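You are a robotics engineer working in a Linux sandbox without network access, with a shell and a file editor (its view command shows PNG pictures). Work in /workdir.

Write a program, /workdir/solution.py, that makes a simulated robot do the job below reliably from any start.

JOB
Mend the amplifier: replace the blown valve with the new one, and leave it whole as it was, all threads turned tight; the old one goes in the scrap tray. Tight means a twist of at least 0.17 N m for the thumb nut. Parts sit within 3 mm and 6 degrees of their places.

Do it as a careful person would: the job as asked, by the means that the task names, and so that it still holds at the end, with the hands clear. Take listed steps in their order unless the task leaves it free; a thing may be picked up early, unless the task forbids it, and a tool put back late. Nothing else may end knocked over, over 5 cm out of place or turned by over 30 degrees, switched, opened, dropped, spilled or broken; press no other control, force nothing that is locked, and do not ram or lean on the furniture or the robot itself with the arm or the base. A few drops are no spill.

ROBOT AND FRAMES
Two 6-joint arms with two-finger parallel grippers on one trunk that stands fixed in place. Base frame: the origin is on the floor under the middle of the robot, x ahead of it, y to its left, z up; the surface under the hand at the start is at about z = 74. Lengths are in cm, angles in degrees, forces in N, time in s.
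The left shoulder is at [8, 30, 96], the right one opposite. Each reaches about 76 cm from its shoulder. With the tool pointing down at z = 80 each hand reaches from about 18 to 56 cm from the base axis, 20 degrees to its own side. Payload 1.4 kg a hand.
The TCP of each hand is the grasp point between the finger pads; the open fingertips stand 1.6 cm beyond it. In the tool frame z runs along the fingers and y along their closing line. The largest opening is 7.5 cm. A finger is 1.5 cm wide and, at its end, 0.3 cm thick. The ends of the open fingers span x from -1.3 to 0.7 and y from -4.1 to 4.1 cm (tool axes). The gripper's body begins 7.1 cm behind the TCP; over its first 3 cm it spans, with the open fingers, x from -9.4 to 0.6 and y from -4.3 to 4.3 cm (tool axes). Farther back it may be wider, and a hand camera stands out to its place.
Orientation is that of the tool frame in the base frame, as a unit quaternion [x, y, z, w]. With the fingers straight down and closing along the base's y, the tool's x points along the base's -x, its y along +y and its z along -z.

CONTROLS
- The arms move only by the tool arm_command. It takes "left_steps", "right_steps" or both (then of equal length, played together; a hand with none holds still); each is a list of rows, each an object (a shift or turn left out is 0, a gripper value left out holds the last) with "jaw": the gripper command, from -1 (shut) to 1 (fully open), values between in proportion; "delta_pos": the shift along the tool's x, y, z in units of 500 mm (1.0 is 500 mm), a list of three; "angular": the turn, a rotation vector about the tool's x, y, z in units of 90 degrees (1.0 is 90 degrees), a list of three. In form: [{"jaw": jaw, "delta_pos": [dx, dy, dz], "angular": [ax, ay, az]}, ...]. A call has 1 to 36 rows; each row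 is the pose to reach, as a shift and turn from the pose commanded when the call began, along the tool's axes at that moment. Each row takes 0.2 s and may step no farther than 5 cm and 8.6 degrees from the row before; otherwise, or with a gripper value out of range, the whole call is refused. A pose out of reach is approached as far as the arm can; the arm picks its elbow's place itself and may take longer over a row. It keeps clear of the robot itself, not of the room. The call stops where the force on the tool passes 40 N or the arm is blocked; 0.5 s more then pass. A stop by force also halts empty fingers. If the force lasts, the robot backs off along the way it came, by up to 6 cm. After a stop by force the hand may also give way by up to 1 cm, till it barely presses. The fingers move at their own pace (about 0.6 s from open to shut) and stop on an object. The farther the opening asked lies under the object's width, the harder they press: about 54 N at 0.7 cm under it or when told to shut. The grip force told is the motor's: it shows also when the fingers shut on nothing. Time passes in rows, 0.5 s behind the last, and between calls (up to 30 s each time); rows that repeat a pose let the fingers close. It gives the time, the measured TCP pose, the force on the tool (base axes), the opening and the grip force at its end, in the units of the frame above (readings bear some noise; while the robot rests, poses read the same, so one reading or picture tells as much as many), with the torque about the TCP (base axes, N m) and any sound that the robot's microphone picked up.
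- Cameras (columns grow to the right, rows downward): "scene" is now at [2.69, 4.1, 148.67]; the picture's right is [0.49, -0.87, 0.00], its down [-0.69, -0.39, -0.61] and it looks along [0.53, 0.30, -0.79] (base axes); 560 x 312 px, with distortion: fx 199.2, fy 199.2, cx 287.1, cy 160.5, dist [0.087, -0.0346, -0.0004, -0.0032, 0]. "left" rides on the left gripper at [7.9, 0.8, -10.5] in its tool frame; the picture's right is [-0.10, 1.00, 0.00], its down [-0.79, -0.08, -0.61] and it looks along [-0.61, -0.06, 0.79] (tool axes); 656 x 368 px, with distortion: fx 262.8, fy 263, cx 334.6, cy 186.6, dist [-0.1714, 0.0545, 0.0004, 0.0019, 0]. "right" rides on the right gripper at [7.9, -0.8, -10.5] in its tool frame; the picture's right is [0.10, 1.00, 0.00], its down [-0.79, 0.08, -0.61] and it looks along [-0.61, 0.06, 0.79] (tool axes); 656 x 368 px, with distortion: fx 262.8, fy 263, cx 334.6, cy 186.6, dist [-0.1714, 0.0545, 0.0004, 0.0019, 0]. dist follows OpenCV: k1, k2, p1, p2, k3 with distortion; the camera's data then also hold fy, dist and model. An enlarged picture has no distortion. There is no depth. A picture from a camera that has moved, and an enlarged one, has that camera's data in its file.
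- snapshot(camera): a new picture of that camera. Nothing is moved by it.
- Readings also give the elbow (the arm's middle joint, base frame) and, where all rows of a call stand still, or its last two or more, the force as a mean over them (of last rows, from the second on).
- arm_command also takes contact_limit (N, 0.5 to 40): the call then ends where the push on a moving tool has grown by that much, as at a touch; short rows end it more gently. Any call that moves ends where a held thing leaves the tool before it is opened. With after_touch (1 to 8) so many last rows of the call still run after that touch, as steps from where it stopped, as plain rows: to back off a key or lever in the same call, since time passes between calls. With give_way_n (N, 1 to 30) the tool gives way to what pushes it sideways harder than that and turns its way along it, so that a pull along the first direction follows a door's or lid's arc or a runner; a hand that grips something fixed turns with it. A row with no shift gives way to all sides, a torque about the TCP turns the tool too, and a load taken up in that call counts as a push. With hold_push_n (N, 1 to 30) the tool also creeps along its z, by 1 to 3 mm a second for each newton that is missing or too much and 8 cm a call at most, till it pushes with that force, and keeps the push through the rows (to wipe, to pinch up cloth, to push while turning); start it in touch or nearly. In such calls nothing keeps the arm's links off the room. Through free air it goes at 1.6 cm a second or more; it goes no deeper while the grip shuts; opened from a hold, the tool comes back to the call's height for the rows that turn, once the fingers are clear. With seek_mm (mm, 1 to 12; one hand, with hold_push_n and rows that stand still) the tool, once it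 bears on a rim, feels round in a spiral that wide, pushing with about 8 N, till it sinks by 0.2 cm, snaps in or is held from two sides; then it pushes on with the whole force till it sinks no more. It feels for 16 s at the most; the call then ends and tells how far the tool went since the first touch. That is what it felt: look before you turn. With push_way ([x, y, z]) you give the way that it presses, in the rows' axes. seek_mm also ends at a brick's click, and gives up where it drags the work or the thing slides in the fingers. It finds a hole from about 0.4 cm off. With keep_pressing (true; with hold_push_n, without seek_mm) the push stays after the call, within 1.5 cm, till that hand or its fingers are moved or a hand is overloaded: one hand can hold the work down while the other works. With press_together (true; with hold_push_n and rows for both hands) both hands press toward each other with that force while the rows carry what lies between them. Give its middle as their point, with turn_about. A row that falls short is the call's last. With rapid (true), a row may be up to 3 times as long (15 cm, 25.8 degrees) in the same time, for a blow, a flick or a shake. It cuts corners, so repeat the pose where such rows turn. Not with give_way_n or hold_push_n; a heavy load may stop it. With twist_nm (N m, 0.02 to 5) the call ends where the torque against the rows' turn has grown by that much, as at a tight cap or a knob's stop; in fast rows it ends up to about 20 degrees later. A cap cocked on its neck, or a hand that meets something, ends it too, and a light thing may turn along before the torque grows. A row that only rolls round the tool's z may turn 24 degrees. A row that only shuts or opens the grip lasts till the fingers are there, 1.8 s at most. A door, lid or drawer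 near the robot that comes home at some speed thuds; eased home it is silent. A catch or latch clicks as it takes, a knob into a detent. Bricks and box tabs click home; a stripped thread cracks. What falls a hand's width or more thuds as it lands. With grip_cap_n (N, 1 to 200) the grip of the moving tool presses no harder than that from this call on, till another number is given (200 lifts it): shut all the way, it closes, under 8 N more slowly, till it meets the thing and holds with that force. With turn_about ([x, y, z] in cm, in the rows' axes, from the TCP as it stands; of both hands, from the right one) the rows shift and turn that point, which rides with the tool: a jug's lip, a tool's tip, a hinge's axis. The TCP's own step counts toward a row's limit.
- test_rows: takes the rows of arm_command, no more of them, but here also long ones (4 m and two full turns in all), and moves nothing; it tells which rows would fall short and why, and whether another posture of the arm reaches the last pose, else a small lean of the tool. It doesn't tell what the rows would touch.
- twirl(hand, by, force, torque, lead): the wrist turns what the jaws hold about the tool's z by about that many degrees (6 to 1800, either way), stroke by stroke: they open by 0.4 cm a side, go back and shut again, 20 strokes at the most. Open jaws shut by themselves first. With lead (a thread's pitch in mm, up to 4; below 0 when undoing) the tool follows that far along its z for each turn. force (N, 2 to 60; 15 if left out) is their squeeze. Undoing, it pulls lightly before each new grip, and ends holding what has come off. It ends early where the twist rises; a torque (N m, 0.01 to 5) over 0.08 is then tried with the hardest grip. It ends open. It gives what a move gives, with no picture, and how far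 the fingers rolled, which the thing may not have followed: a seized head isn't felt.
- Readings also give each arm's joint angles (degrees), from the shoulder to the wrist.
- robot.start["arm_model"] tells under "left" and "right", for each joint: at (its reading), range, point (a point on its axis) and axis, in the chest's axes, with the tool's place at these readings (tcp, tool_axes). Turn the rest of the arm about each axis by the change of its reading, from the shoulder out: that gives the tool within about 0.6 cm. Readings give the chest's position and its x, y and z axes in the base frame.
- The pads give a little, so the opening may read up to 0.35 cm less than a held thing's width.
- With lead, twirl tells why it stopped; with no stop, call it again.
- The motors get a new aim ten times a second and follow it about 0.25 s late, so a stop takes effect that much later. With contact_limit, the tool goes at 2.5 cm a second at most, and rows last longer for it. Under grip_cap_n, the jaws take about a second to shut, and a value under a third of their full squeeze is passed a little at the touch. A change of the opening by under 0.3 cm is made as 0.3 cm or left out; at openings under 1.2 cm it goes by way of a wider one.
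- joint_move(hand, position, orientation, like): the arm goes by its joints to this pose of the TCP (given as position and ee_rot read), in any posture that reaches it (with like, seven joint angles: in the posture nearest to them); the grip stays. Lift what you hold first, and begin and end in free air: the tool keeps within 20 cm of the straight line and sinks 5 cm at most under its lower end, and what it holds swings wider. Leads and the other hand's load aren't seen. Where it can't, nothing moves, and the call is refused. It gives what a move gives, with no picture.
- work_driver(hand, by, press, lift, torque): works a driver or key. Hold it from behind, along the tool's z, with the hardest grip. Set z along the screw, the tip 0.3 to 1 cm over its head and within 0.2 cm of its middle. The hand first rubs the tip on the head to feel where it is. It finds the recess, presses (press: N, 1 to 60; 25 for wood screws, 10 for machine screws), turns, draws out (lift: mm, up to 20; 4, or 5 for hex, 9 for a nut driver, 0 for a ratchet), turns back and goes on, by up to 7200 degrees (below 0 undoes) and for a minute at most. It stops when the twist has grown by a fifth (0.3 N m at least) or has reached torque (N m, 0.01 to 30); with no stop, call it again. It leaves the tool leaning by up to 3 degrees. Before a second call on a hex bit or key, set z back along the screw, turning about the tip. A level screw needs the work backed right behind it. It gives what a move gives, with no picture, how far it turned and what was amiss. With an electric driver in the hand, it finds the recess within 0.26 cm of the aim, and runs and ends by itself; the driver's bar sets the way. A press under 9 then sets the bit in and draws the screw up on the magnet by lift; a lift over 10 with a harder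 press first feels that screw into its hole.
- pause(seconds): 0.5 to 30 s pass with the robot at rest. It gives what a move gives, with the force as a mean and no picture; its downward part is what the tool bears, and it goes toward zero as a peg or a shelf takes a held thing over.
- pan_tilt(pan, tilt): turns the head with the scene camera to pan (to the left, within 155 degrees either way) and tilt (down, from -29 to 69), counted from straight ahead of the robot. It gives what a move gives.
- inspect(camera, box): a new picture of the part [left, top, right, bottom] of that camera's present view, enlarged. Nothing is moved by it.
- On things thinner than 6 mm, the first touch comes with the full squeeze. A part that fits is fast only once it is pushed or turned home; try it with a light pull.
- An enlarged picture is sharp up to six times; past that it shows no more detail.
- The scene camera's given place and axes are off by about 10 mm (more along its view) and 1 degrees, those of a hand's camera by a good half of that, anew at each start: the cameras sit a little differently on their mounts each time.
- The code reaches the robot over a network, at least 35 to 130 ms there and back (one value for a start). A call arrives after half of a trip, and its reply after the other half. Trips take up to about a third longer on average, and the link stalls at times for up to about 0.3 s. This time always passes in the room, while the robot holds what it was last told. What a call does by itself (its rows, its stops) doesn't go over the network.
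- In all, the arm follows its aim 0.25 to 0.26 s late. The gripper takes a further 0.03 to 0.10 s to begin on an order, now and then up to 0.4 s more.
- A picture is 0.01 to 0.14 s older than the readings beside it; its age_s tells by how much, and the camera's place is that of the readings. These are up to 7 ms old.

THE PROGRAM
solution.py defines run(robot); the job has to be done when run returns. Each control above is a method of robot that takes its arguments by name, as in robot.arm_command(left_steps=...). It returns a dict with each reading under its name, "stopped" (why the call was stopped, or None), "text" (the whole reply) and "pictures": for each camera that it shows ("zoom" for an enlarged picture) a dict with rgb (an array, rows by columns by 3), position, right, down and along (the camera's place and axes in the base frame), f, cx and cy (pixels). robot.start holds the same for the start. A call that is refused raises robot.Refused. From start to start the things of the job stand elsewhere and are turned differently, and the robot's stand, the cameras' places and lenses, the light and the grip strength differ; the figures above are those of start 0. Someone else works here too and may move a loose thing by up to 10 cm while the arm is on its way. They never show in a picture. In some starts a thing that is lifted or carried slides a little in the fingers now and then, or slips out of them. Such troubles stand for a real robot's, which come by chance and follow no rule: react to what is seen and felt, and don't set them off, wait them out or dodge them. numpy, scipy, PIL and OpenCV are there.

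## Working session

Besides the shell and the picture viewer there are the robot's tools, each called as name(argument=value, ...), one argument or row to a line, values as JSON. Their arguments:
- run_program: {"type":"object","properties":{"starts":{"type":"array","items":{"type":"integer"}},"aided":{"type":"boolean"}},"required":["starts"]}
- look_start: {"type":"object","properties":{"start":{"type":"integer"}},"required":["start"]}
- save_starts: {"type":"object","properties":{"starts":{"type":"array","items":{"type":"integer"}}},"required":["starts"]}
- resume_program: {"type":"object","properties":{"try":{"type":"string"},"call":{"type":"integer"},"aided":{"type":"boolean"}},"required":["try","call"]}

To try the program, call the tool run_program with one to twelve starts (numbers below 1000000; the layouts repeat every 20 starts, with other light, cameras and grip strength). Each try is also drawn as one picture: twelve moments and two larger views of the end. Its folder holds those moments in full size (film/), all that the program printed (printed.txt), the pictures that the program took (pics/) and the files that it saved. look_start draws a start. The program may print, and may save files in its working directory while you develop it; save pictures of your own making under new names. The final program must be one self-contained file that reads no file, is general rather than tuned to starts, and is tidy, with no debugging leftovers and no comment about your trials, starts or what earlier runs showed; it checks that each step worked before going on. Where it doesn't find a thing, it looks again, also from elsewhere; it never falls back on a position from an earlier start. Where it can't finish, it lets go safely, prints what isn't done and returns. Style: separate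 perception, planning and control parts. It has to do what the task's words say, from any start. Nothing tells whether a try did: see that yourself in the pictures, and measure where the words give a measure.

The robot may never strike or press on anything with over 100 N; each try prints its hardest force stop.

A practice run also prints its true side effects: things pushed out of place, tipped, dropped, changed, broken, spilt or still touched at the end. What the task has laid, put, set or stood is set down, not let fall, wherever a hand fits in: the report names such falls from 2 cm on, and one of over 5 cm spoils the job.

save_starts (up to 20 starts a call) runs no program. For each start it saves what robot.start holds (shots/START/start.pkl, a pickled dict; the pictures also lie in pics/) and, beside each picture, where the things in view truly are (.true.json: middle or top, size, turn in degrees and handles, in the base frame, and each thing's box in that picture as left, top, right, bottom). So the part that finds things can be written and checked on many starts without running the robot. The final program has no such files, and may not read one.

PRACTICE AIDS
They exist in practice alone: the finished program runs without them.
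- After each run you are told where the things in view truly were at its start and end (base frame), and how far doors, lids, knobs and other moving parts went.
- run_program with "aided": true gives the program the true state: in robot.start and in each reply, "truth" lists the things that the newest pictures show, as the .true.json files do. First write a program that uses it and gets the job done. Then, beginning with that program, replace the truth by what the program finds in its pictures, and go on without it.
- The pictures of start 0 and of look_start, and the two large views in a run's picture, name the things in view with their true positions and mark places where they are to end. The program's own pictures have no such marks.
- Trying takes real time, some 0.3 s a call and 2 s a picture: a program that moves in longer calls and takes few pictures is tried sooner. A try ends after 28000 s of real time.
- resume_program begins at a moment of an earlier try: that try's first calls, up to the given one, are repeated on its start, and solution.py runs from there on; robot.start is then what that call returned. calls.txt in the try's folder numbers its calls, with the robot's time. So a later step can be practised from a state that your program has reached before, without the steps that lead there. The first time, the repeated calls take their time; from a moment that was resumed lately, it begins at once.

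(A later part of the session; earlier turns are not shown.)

View /workdir/pics/a.png

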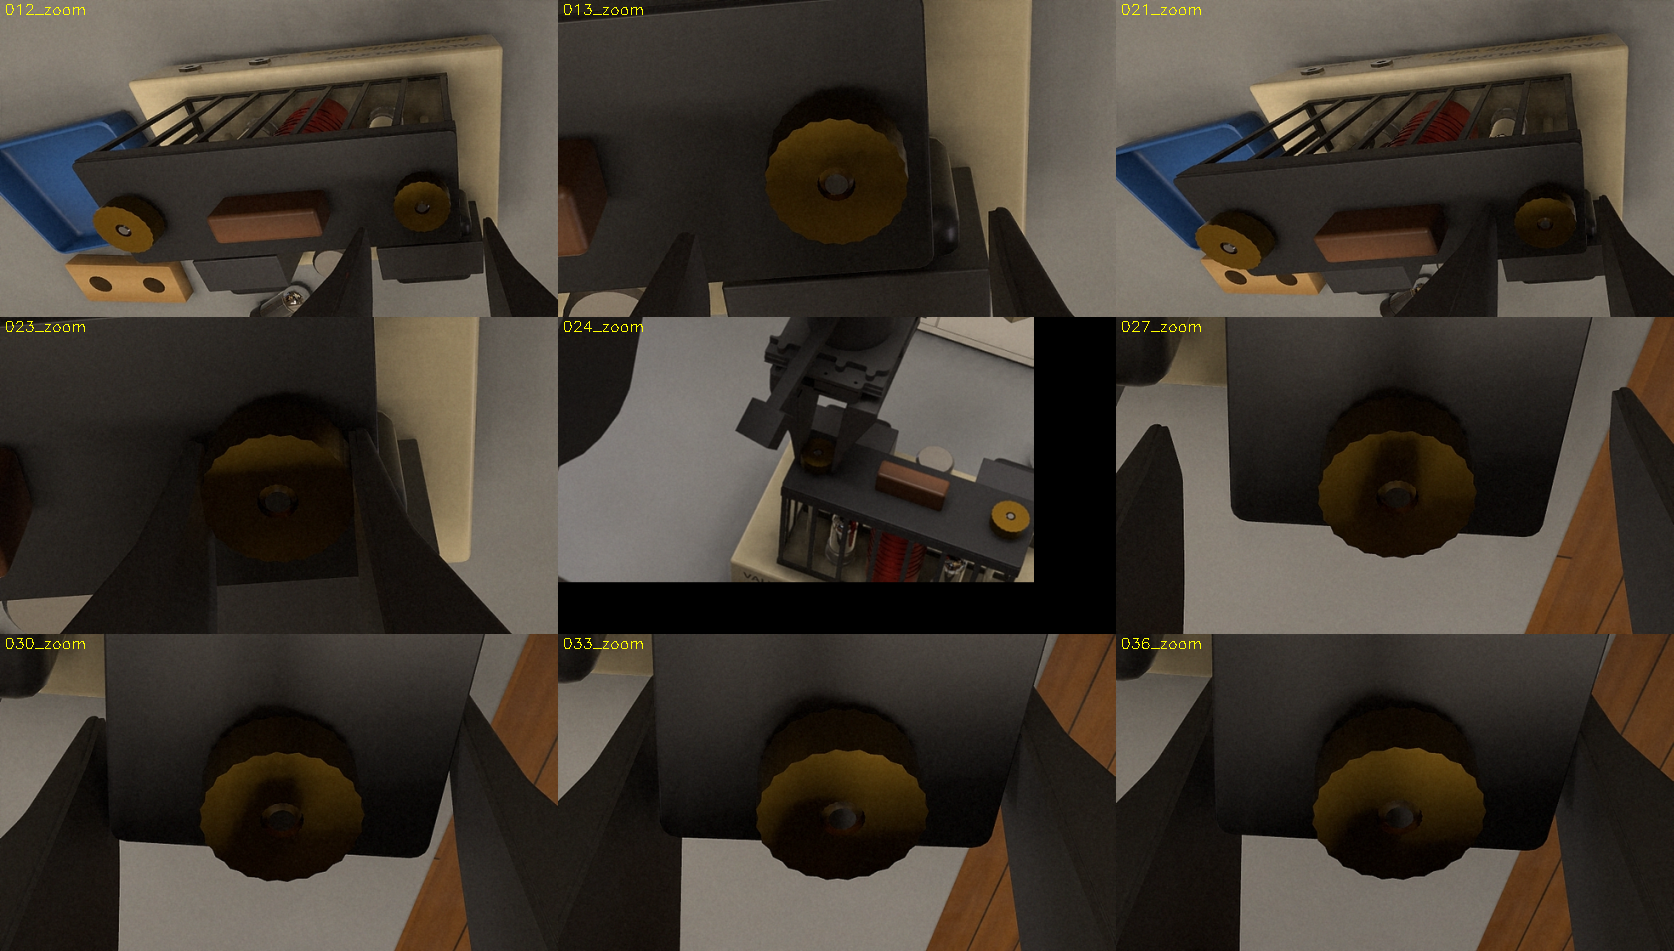

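```bash
cd /workdir/dev; wc -l *.py; cat mk.sh; cat p0_geometry.py p1_arm.py
```

```text
   50 bundle.py
   25 dbg.py
   19 e1.py
   26 e2.py
   20 e3.py
   13 e4.py
   36 ex.py
   32 hooks.py
   68 lib0.py
   30 m1.py
   18 m2.py
  115 p0_geometry.py
   61 p1_arm.py
  367 p2_fit.py
   66 p3_models.py
  108 p4_calib.py
  152 p5_control.py
   11 t1.py
   10 t2.py
   15 t3.py
   36 t4.py
   17 t5.py
   25 t6.py
   15 t7.py
 1335 total
#!/bin/bash
cd /workdir/dev; cat p0_geometry.py p1_arm.py p2_fit.py p3_models.py p4_calib.py p5_control.py hooks.py ex.py "$@" > ../solution.py; python3 -c "exec(open('../solution.py').read())"; date
import itertools

import cv2
import numpy as np
from scipy import ndimage
from scipy.spatial import ConvexHull
from scipy.spatial.transform import Rotation

# =============================================================================
# Geometry. Lengths are in cm, angles in degrees unless a name says otherwise.
# A pose is a 4 x 4 matrix; a twist is [shift, rotation vector in radians].
# =============================================================================

UP = np.array([0.0, 0.0, 1.0])


def unit(v):
    v = np.asarray(v, float)
    return v / np.maximum(np.linalg.norm(v, axis=-1, keepdims=True), 1e-12)


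def wrap(angle, period=360.0):
    return (angle + period / 2) % period - period / 2


def bearing(v):
    return np.degrees(np.arctan2(v[1], v[0]))


def angle_between(a, b):
    return np.degrees(np.arccos(np.clip(unit(a) @ unit(b), -1, 1)))


def shift(x, y=None, z=None):
    pose = np.eye(4)
    pose[:3, 3] = x if y is None else (x, y, z)
    return pose


def turn(rotation_vector):
    pose = np.eye(4)
    pose[:3, :3] = cv2.Rodrigues(np.asarray(rotation_vector, float))[0]
    return pose


def turn_x(angle):
    return turn([np.radians(angle), 0, 0])


def turn_y(angle):
    return turn([0, np.radians(angle), 0])


def turn_z(angle):
    return turn([0, 0, np.radians(angle)])


def inverse(pose):
    result = np.eye(4)
    result[:3, :3] = pose[:3, :3].T
    result[:3, 3] = -pose[:3, :3].T @ pose[:3, 3]
    return result


def apply(pose, points):
    return np.asarray(points, float) @ pose[:3, :3].T + pose[:3, 3]


def rotation_of(pose):
    return Rotation.from_matrix(pose[:3, :3]).as_rotvec()


def to_twist(pose):
    return np.r_[pose[:3, 3], rotation_of(pose)]


def from_twist(twist):
    return shift(twist[:3]) @ turn(twist[3:])


def frame(origin, z_axis, x_hint):
    """The pose with this origin and z axis whose x axis is nearest to x_hint."""
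    z = unit(z_axis)
    y = unit(np.cross(z, x_hint))
    pose = shift(origin)
    pose[:3, :3] = np.column_stack([np.cross(y, z), y, z])
    return pose


def level(pose, height=None):
    """The pose set upright, optionally at a given height."""
    x, y, z = pose[:3, 3]
    return shift(x, y, z if height is None else height) @ turn_z(bearing(pose[:3, 0]))


def gap(a, b):
    """Distance and angle between two poses."""
    twist = to_twist(inverse(a) @ b)
    return np.linalg.norm(twist[:3]), np.degrees(np.linalg.norm(twist[3:]))


def adjoint(pose):
    """Matrix that carries small twists out of the frame `pose`."""
    rotation = pose[:3, :3]
    result = np.zeros((6, 6))
    result[:3, :3] = result[3:, 3:] = rotation
    result[:3, 3:] = np.cross(pose[:3, 3], rotation.T).T
    return result


def spread(pose, shifts, turns):
    """Base-frame covariance of random shifts along and turns about a frame's axes."""
    sigma = np.r_[np.broadcast_to(shifts, 3), np.radians(np.broadcast_to(turns, 3))]
    root = adjoint(pose) * np.maximum(sigma, 1e-5)
    return root @ root.T


# =============================================================================
# Arm kinematics. Joints: base yaw, shoulder, elbow, wrist pitch, wrist yaw, roll.
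# =============================================================================

HANDS = ("left", "right")
SIDE = {"left": 1, "right": -1}
UPPER_ARM, FOREARM, WRIST_LINK, HAND_LENGTH, CRANK = 26.4, (6.0, 24.5), 7.4, 16.63, 4.4
JOINT_RANGE = np.array([[-148, 173], [-88, 118], [2, 175], [-88, 88], [-88, 88], [-118, 118]], float)


def arm_base(hand):
    return np.array([6.0, 30.0 * SIDE[hand], 96.0])


def arm_frames(hand, joints):
    """The frames behind the six joints, then the tool's."""
    links = (shift(arm_base(hand)) @ turn_z(joints[0]),
             shift(2, 0, 0) @ turn_y(joints[1]),
             shift(0, 0, UPPER_ARM) @ turn_y(joints[2]),
             shift(-FOREARM[0], 0, FOREARM[1]) @ turn_y(joints[3]),
             shift(0, 0, WRIST_LINK) @ turn_x(-joints[4]),
             turn_z(joints[5]),
             shift(CRANK, 0, HAND_LENGTH))
    return list(itertools.accumulate(links, np.matmul))


def joint_twists(hand, joints):
    """Base-frame twist of the hand per radian of each joint, as columns."""
    axes = ((2, 1), (1, 1), (1, 1), (1, 1), (0, -1), (2, 1))
    return np.column_stack([sign * adjoint(f)[:, 3 + axis]
                            for f, (axis, sign) in zip(arm_frames(hand, joints), axes)])


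def solve_arm(hand, tool):
    """Joint angles for a tool pose, and the stretch that the arm has left (cm)."""
    wrist = apply(tool, (-CRANK, 0, -HAND_LENGTH)) - arm_base(hand)
    yaw = bearing(wrist)
    local = turn_z(-yaw) @ tool
    pitch = wrap(np.degrees(np.arctan2(local[0, 2], local[2, 2])) - 120) + 120
    swing = np.degrees(np.arcsin(np.clip(local[1, 2], -1, 1)))
    roll = bearing((turn_x(swing) @ turn_y(-pitch) @ local)[:3, 0])
    out = np.hypot(*wrist[:2]) - 2 - WRIST_LINK * np.sin(np.radians(pitch))
    up = wrist[2] - WRIST_LINK * np.cos(np.radians(pitch))
    a, b, span = UPPER_ARM, np.hypot(*FOREARM), np.hypot(out, up)
    bend = np.arccos(np.clip((span ** 2 - a * a - b * b) / (2 * a * b), -1, 1))
    shoulder = np.degrees(np.arctan2(out, up) - np.arctan2(b * np.sin(bend), a + b * np.cos(bend)))
    elbow = np.degrees(bend + np.arctan2(*FOREARM))
    return np.array([yaw, shoulder, elbow, pitch - shoulder - elbow, swing, roll]), a + b - span


def reach_margin(hand, tool):
    """Degrees to the nearest joint limit; a nearly stretched arm counts as near a limit."""
    joints, stretch = solve_arm(hand, tool)
    return min((joints - JOINT_RANGE[:, 0]).min(), (JOINT_RANGE[:, 1] - joints).min(), 8 * stretch)


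def tool_pose(point, heading, tilt=0.0, lean=0.0):
    """The tool at `point`: fingers down, then tilted toward `heading` and leaned about it."""
    return shift(point) @ turn_z(heading) @ turn_x(lean) @ turn_y(180 - tilt)
```

```bash
cd /workdir/dev; cat p2_fit.py p3_models.py
```

```text
# =============================================================================
# Perception: solids, pictures, and fitting the first to the second
# =============================================================================

COLOURS = {
    "black": (32, 31, 30), "slate": (55, 54, 54), "cream": (190, 175, 135),
    "brass": (165, 115, 30), "brown": (80, 45, 30), "red": (95, 20, 15),
    "steel": (135, 128, 118), "china": (175, 168, 155), "wood": (195, 145, 85),
    "blue": (35, 75, 135), "glass": (85, 80, 72), "table": (130, 128, 125),
    "knurl": (62, 42, 16),
}


def warmth(rgb):
    """Red against blue, from -1 to 1."""
    return (rgb[..., 0] - rgb[..., 2]) / (rgb[..., 0] + rgb[..., 2] + 12)


class Hull:
    """A convex solid. `weight` is the trust in its edges; at 0 it only hides things."""

    def __init__(self, corners, colour, weight=1.0, bevel=0.0, creases=True):
        self.colour, self.weight, self.bevel, self.creases = colour, weight, bevel, creases
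        self.corners = np.array(corners, float)
        hull = ConvexHull(self.corners)
        planes, self.edges = list(hull.equations), []
        for face, neighbours in enumerate(hull.neighbors):
            for other in neighbours[neighbours > face]:
                n1, n2 = hull.equations[face, :3], hull.equations[other, :3]
                if n1 @ n2 < 0.999999:
                    ends = np.intersect1d(hull.simplices[face], hull.simplices[other])
                    self.edges.append((*self.corners[ends], n1, n2))
                    core = self.corners[ends[0]] - bevel * (n1 + n2)
                    for normal in unit([n1 + n2, 5 * n1 + 2 * n2, 2 * n1 + 5 * n2]) if bevel else ():
                        planes.append(np.r_[normal, -normal @ core - bevel])
        self.planes = np.unique(np.round(planes, 7), axis=0)

    def outline(self, eye, step):
        """Points and tangents on the edges that face the eye, and which are creases."""
        found = []
        for a, b, n1, n2 in self.edges:
            facing = int(n1 @ (eye - a) > 0) + int(n2 @ (eye - a) > 0)
            length = np.linalg.norm(b - a)
            if facing == 0 or (facing == 2 and not self.creases) or length < 0.5 * step:
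                continue
            count = max(1, int(length / step))
            tangent = (b - a) / length
            places = self.bevel + (length - 2 * self.bevel) * (np.arange(count) + 0.5) / count
            points = a + np.outer(places, tangent)
            if self.bevel:
                out = n1 + n2 if facing == 2 else np.cross(tangent, eye - a)
                points = points + self.bevel * (unit(out * (out @ (n1 + n2))) - n1 - n2)
            found.append((points, np.tile(tangent, (count, 1)), np.full(count, facing == 2)))
        return found

    def hit(self, eye, rays):
        """Distance along each ray to the solid, or infinity."""
        height = self.planes[:, :3] @ eye + self.planes[:, 3]
        slope = rays @ self.planes[:, :3].T
        distance = -height / np.where(np.abs(slope) < 1e-9, 1e-9, slope)
        enter = np.where(slope < 0, distance, -np.inf).max(1)
        leave = np.where(slope >= 0, distance, np.inf).min(1)
        return np.where((enter < leave) & (enter > 0), enter, np.inf)


class Cylinder:
    """A round solid along z."""

    def __init__(self, x, y, radius, z0, z1, colour, weight=1.0):
        self.centre, self.radius, self.z0, self.z1 = np.array([x, y], float), radius, z0, z1
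        self.colour, self.weight = colour, weight
        self.corners = np.array([[x + radius * np.cos(a), y + radius * np.sin(a), z]
                                 for a in np.arange(12) * np.pi / 6 for z in (z0, z1)])

    def outline(self, eye, step):
        found = []
        away = eye[:2] - self.centre
        count = max(10, int(2 * np.pi * self.radius / step))
        angles = np.arange(count) * 2 * np.pi / count
        out = np.column_stack([np.cos(angles), np.sin(angles)])
        near = out @ away > self.radius
        for z, face_seen in ((self.z0, eye[2] < self.z0), (self.z1, eye[2] > self.z1)):
            keep = near | face_seen
            if self.z1 - self.z0 < 0.02 and not face_seen:
                continue
            points = np.column_stack([self.centre + self.radius * out, np.full(count, z)])
            tangents = np.column_stack([-out[:, 1], out[:, 0], np.zeros(count)])
            crease = near & face_seen & (self.z1 - self.z0 >= 0.02)
            found.append((points[keep], tangents[keep], crease[keep]))
        count = int((self.z1 - self.z0) / step + 0.5)
        if count and np.linalg.norm(away) > self.radius:
            heights = self.z0 + (self.z1 - self.z0) * (np.arange(count) + 0.5) / count
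            for side in (-1, 1):
                a = np.arctan2(away[1], away[0]) + side * np.arccos(self.radius / np.linalg.norm(away))
                foot = self.centre + self.radius * np.array([np.cos(a), np.sin(a)])
                found.append((np.column_stack([np.tile(foot, (count, 1)), heights]),
                              np.tile(UP, (count, 1)), np.zeros(count, bool)))
        return found

    def hit(self, eye, rays):
        away = eye[:2] - self.centre
        a = np.maximum((rays[:, :2] ** 2).sum(1), 1e-12)
        b = rays[:, :2] @ away
        square = b * b - a * (away @ away - self.radius ** 2)
        root = np.sqrt(np.maximum(square, 0))
        rise = np.where(np.abs(rays[:, 2]) < 1e-9, 1e-9, rays[:, 2])
        t0, t1 = (self.z0 - eye[2]) / rise, (self.z1 - eye[2]) / rise
        enter = np.maximum((-b - root) / a, np.minimum(t0, t1))
        leave = np.minimum((-b + root) / a, np.maximum(t0, t1))
        return np.where((square > 0) & (enter < leave) & (enter > 0), enter, np.inf)


def box(xs, ys, zs, colour, weight=1.0, bevel=0.0, creases=True):
    return Hull(list(itertools.product(xs, ys, zs)), colour, weight, bevel, creases)


def disc(x, y, radius, z, colour, weight=1.0):
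    """A round mark or the mouth of a hole in a face at height z."""
    return Cylinder(x, y, radius, z - 0.005, z + 0.005, colour, weight)


def camera_pose(picture):
    """The camera's pose as the robot reports it: x right, y down, z along."""
    return frame(picture["position"], picture["along"], picture["right"])


class View:
    """A picture without distortion and the pose that its camera is believed to have."""

    def __init__(self, picture, pose=None):
        self.rgb = np.asarray(picture["rgb"], np.float32)
        self.f = float(picture["f"])
        self.centre = np.array([picture["cx"], picture["cy"]], float) - 0.5
        self.size = np.array(self.rgb.shape[1::-1])
        self.reported = camera_pose(picture)
        self.pose = self.reported if pose is None else pose
        self._blurred = {}

    def blurred(self, sigma):
        if sigma not in self._blurred:
            self._blurred[sigma] = cv2.GaussianBlur(self.rgb, (0, 0), sigma)
        return self._blurred[sigma]

    def project(self, points):
        """Pixels and depths of base-frame points."""
        local = apply(inverse(self.pose), points)
        depth = local[..., 2]
        return self.centre + self.f * local[..., :2] / np.maximum(depth, 0.1)[..., None], depth

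    def rays(self, pixels):
        """Base-frame directions through pixels, each of depth 1."""
        flat = (np.asarray(pixels, float) - self.centre) / self.f
        return np.concatenate([flat, np.ones_like(flat[..., :1])], -1) @ self.pose[:3, :3].T

    def on_plane(self, pixels, height):
        """Where the rays through pixels meet a level plane."""
        rays, eye = self.rays(pixels), self.pose[:3, 3]
        return eye + rays * ((height - eye[2]) / np.minimum(rays[..., 2:], -1e-3))

    def contains(self, pixels, margin=0):
        return ((pixels >= margin) & (pixels <= self.size - 1 - margin)).all(-1)

    def colours(self, pixels, sigma=0.7):
        """Colours at a two-dimensional array of pixels."""
        pixels = pixels.astype(np.float32)
        return cv2.remap(self.blurred(sigma), pixels[..., 0], pixels[..., 1], cv2.INTER_LINEAR,
                         borderMode=cv2.BORDER_REPLICATE)

    def cast(self, pixels, bodies):
        """Depth and colour name of what the (pose, solids) pairs show at pixels."""
        rays = self.rays(pixels)
        depth, names = np.full(len(rays), np.inf), np.full(len(rays), "table", dtype=object)
        for pose, solids in bodies:
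            eye, local = apply(inverse(pose), self.pose[:3, 3]), rays @ pose[:3, :3]
            for solid in solids:
                distance = solid.hit(eye, local)
                nearer = distance < depth
                depth[nearer], names[nearer] = distance[nearer], solid.colour
        return depth, names


class Edges:
    """The edges that a body should show in a view, and those found near them."""

    PEAKS = 4

    def __init__(self, view, pose, solids, others, spacing):
        self.view = view
        eye = apply(inverse(pose), view.pose[:3, 3])
        points, tangents, weights = [np.zeros((0, 3))], [np.zeros((0, 3))], [np.zeros(0)]
        owners, creases = [], [np.zeros(0, bool)]
        for solid in solids:
            step = spacing * np.linalg.norm(solid.corners.mean(0) - eye) / view.f
            for p, t, crease in solid.outline(eye, step) if solid.weight else ():
                points.append(p)
                tangents.append(t)
                creases.append(crease)
                weights.append(solid.weight * np.where(crease, 0.4, 1.0))
                owners += [solid] * len(p)
        points, tangents, weights, creases = map(np.concatenate, (points, tangents, weights, creases))
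        pixels, depth = view.project(apply(pose, points))
        along = view.project(apply(pose, points + 0.01 * tangents))[0] - pixels
        normals = unit(along[:, ::-1] * [1, -1])
        keep = np.flatnonzero((depth > 2) & view.contains(pixels, 3))
        bodies = [(pose, solids)] + list(others)
        sides = [view.cast(pixels[keep] + s * 1.3 * normals[keep], bodies) for s in (-1, 1)]
        (depth0, names0), (depth1, names1) = sides
        slack = 0.15 + 5 * depth[keep] / view.f
        seen = view.cast(pixels[keep], bodies)[0] > depth[keep] - 0.04 - 0.15 * slack
        own = np.array([owners[i].colour for i in keep], dtype=object)
        seen &= ((names0 == own) | (depth0 > depth[keep] - slack))
        seen &= ((names1 == own) | (depth1 > depth[keep] - slack))
        seen &= (names0 == own) | (names1 == own)
        flush = np.maximum(depth0, depth1) < depth[keep] + slack
        seen &= (names0 != names1) | creases[keep] | ~flush
        keep = keep[seen]
        before, after = (np.array([COLOURS[n] for n in names[seen]], float).reshape(-1, 3)
                         for names in (names0, names1))
        self.points, self.pixels, self.normals = points[keep], pixels[keep], normals[keep]
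        self.owners = [owners[i] for i in keep]
        self.own_side = np.where((names1 == own)[seen], 1, -1)
        self.own_warmth = warmth(np.where(self.own_side[:, None] > 0, after, before))
        self.signed = np.abs(np.log(after / before)).max(1, initial=0) > 0.8
        self.contrast = unit(after - before)
        self.weights = weights[keep] * np.where((after == before).all(1) & ~creases[keep], 0.5, 1.0)
        to_camera = inverse(view.pose) @ pose
        local = apply(to_camera, self.points)
        pull = np.column_stack([self.normals, -(self.normals * local[:, :2]).sum(1) / local[:, 2]])
        pull = view.f * pull / local[:, 2:] @ to_camera[:3, :3]
        self.jacobian = np.hstack([pull, np.cross(self.points, pull)])

    def search(self, reach, step):
        """Find the likeliest colour steps within `reach` pixels across each edge."""
        count = int(np.ceil(reach / step)) + 2
        offsets = np.arange(-count, count + 1) * step
        lines = self.pixels[:, None] + offsets[None, :, None] * self.normals[:, None]
        along = (self.normals[:, ::-1] * [1, -1])[:, None]
        sigma = round(0.6 * step, 1)
        colours = sum(self.view.colours(lines + k * step * along, sigma) for k in (-2, -1, 0, 1, 2)) / 5
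        slope = colours[:, 2:] - colours[:, :-2]
        strength = np.where(self.signed[:, None], np.einsum("nkc,nc->nk", slope, self.contrast),
                            np.linalg.norm(slope, axis=2))
        strength = strength * self.view.contains(lines[:, 1:-1], 1)
        left, middle, right = strength[:, :-2], strength[:, 1:-1], strength[:, 2:]
        relative = np.maximum(middle, 0) / (colours[:, 2:-2].mean(2) + 30)
        quality = np.where((middle > left) & (middle >= right), relative ** 2 / (relative ** 2 + 0.04), 0)
        tint = warmth(np.where(self.own_side[:, None, None] > 0, colours[:, 4:], colours[:, :-4]))
        quality *= 0.25 + 0.75 * np.exp(-0.5 * ((tint - self.own_warmth[:, None] - 0.03) / 0.22) ** 4)
        fine = 0.5 * (left - right) / np.minimum(left - 2 * middle + right, -1e-6)
        best = np.argsort(-quality, axis=1)[:, :self.PEAKS]
        places = offsets[2:-2] + step * np.clip(fine, -0.5, 0.5)
        self.places = np.take_along_axis(places, best, 1)
        self.quality = np.take_along_axis(quality, best, 1)


class Fit:
    """A body's fitted pose, its base-frame covariance, and how well pictures bear it out."""

    def __init__(self, pose, covariance=None, support=0.0, amount=0.0, score=-np.inf):
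        self.pose, self.covariance = pose, covariance
        self.support, self.amount, self.score = support, amount, score


class EdgeMatch:
    """The linearised problem of laying predicted edges on found ones."""

    FLOOR = 0.12
    SHARED = 0.15

    def __init__(self, edges, scales, prior, offset):
        self.jacobian = np.vstack([e.jacobian / s for e, s in zip(edges, scales)])
        self.places = np.vstack([e.places / s for e, s in zip(edges, scales)])
        self.quality = np.vstack([e.quality for e in edges])
        self.weights = np.concatenate([e.weights for e in edges])
        self.prior, self.stiffness, self.offset = prior, np.linalg.inv(prior), offset

    def match(self, twist, sigma):
        miss = self.places - (self.jacobian @ twist)[:, None]
        return self.quality * np.exp(-0.5 * (miss / sigma) ** 2)

    def score(self, twist):
        total = twist + self.offset
        seen = self.weights @ np.log((self.FLOOR + self.match(twist, 1.0).max(1)) / (self.FLOOR + 0.2))
        return self.SHARED * seen - 0.5 * total @ self.stiffness @ total

    def refine(self, twist, sigmas):
        for sigma in sigmas:
            match = self.match(twist, sigma) ** 1.5
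            share = match / (self.FLOOR + match.sum(1, keepdims=True))
            weighted = self.jacobian.T * (self.SHARED * self.weights / min(sigma, 0.6) ** 2)
            self.information = (weighted * share.sum(1)) @ self.jacobian
            twist = np.linalg.solve(self.information + self.stiffness,
                                    weighted @ (share * self.places).sum(1) - self.stiffness @ self.offset)
        return twist

    def result(self, pose, twist):
        amount = self.weights @ (self.match(twist, 1.2).max(1) > 0.15)
        posterior = adjoint(pose) @ np.linalg.inv(self.information + self.stiffness) @ adjoint(pose).T
        return Fit(pose, posterior, amount / self.weights.sum(), amount, self.score(twist))

    def distinct(self, twists, count):
        chosen = []
        for twist in twists:
            if all(np.abs(self.jacobian @ (twist - other)).mean() > 1.2 for other in chosen):
                chosen.append(twist)
            if len(chosen) == count:
                break
        return chosen

    def candidates(self, count=3000):
        """A few different twists that score well, the best first."""
        random = np.random.default_rng(0)
        draws = random.standard_normal((count, 6)) @ np.linalg.cholesky(self.prior).T - self.offset
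        draws[0] = 0
        grid = np.arange(-40, 41)
        near = self.quality[:, :, None] * np.exp(-0.5 * ((self.places[:, :, None] - grid) / 2.0) ** 2)
        table = (np.log(self.FLOOR + near.max(1)) * self.weights[:, None]).astype(np.float32)
        moves = (draws @ self.jacobian.T).astype(np.float32)
        scores = table[np.arange(len(table)), np.clip(np.rint(moves), -40, 40).astype(int) + 40].sum(1)
        guesses = self.distinct(draws[np.argsort(-scores)[:400]], 14)
        refined = [self.refine(guess, (3, 2.5, 2, 2, 1.5, 1.2, 1)) for guess in guesses]
        return self.distinct(sorted(refined, key=self.score, reverse=True), 4)


def fit_body(views, pose, solids, covariance, others=(), spacing=6, enough=0.85):
    """Move a body from `pose`, within a base-frame covariance, onto its edges in the views."""
    prior = adjoint(inverse(pose)) @ covariance @ adjoint(inverse(pose)).T + 1e-10 * np.eye(6)

    def pose_problem(current, limit):
        edges = [Edges(view, current, solids, others, spacing * (1 if limit < 10 else 1.4)) for view in views]
        edges = [e for e in edges if len(e.points) >= 6]
        if not edges:
            return None, 0
        reaches = [3 * np.sqrt(np.percentile(((e.jacobian @ prior) * e.jacobian).sum(1), 80)) + 3
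                   for e in edges]
        reaches = [max(4.0, min(r, limit * r / max(reaches))) for r in reaches]
        scales = [max(1.0, r / 24) for r in reaches]
        for e, reach, scale in zip(edges, reaches, scales):
            e.search(reach, scale)
        return EdgeMatch(edges, scales, prior, to_twist(inverse(pose) @ current)), max(reaches)

    def settle(current, reach):
        for _ in range(7):
            problem, reach = pose_problem(current, reach / 2.2)
            if problem is None:
                return Fit(pose)
            if reach > 4:
                schedules = ((5, 4, 3, 2.5, 2, 1.5, 1.2, 1, 1), (2, 1.5, 1.2, 1, 1), (1, 1, 1))
            else:
                schedules = ((1.5, 1.2, 1, 0.8, 0.8, 0.8),)
            twist = max((problem.refine(np.zeros(6), s) for s in schedules), key=problem.score)
            current = current @ from_twist(twist)
            if reach <= 4 and np.abs(problem.jacobian @ twist).mean() < 0.3:
                break
        return problem.result(current, twist)

    best = Fit(pose)
    first, first_reach = pose_problem(pose, np.inf)
    for guess in first.candidates() if first else ():
        fit = settle(pose @ from_twist(guess), first_reach)
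        if fit.score > best.score:
            best = fit
        if best.support >= enough:
            break
    return best


# =============================================================================
# Perception: shapes of the parts. The amplifier's frame stands on the table under
# the middle socket, x along the row of valves, y toward the back.
# =============================================================================

TABLE = 74.0
DECK = 5.4
STUD_X, STUD_TOP = 6.8, 17.3
NUT_RADIUS, NUT_HEIGHT = 1.23, 1.3
CAGE_HEIGHT, HANDLE_HEIGHT = 10.6, 2.0
SHIELD_RADIUS, SHIELD_HEIGHT = 2.05, 8.8
BAR_HEIGHT = 0.8

CHASSIS = [
    box((-12, 12), (-4.02, 11.57), (0.56, DECK), "cream", 1, 0.3),
    box((-10.18, -3.02), (6.4, 9.16), (DECK, 11), "slate"),
    box((3.82, 9.8), (6.4, 9.16), (DECK, 11), "slate"),
    box((-9.45, -3.75), (4.8, 10.6), (6.1, 10.18), "slate", 0.6, 0.5),
    box((4.6, 9.12), (4.8, 10.6), (6.1, 10.18), "slate", 0.6, 0.5),
    Cylinder(0.3, 7.77, 1.37, DECK, 10.6, "steel", 0.5),
    Cylinder(-4, 0, 1.15, DECK, 11.5, "glass", 0),
    Cylinder(4, 0, 1.15, DECK, 11.5, "glass", 0),
]


def cage_solids():
    x, y, half = 8.23, 2.68, 0.14
    solids = [box((-8.5, 8.5), (-2.8, 2.8), (10.33, CAGE_HEIGHT), "slate"),
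              box((-2.39, 2.39), (-0.7, 0.7), (10.3, CAGE_HEIGHT + HANDLE_HEIGHT), "brown", 1, 0.15)]

    def strip(x0, x1, y0, y1, heights, weight):
        solids.append(box((x0 - half, x1 + half), (y0 - half, y1 + half), heights, "black", weight, creases=False))

    for side in (-1, 1):
        for place in np.linspace(-x, x, 8):
            strip(place, place, side * y, side * y, (0.6, 9.6), 0.4)
        for place in (-1.0, 1.0):
            strip(side * x, side * x, place, place, (0.6, 9.6), 0.4)
        for heights in ((0, 0.6), (9.6, 10.33)):
            strip(-x, x, side * y, side * y, heights, 0.7)
            strip(side * x, side * x, 2 * half - y, y - 2 * half, heights, 0.7)
    return solids


CAGE = cage_solids()
NUT = [Cylinder(0, 0, NUT_RADIUS, 0, NUT_HEIGHT - 0.01, "knurl", 0.3), disc(0, 0, NUT_RADIUS, NUT_HEIGHT, "brass", 2)]
SHIELD = [Cylinder(0, 0, SHIELD_RADIUS, 0, SHIELD_HEIGHT, "red")]
BAR = [box((-7.6, 7.6), (-0.9, 0.9), (0, BAR_HEIGHT), "brown")]

CAMERA_MOUNT = {hand: frame((7.92, 0.76 * side, -10.5), (-0.6087, -0.0597 * side, 0.7912), (-0.0975 * side, 0.9952, 0))
                for hand, side in SIDE.items()}


def finger_solids(opening):
    """The gripper in its tool frame. Each section is (front x, back x, z, pad, thickness)."""
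    solids = [box((-9.4, 0.7), (-opening / 2 - 3.3, opening / 2 + 3.3), (-10, -4.99), "black", 0)]
    for side in (-1, 1):
        def corners(*points):
            return [(x, side * (opening / 2 - 0.04 + y), z) for x, y, z in points]
        tip = corners((0.72, 0, 1.37), (-0.48, 0, 1.55), (0.72, 0.216, 1.37), (-0.48, 0.216, 1.55))
        knee = corners((0.676, 0.068, -0.97), (-2.75, 0.068, -0.97), (0.676, 0.645, -0.97), (-2.75, 0.3, -0.97))
        root = corners((0.536, 0.433, -5), (-6.42, 0.433, -5), (0.536, 2.463, -5), (-6.42, 0.5, -5))
        solids += [Hull(tip + knee, "black", creases=False), Hull(knee + root, "black", creases=False)]
    return solids
```

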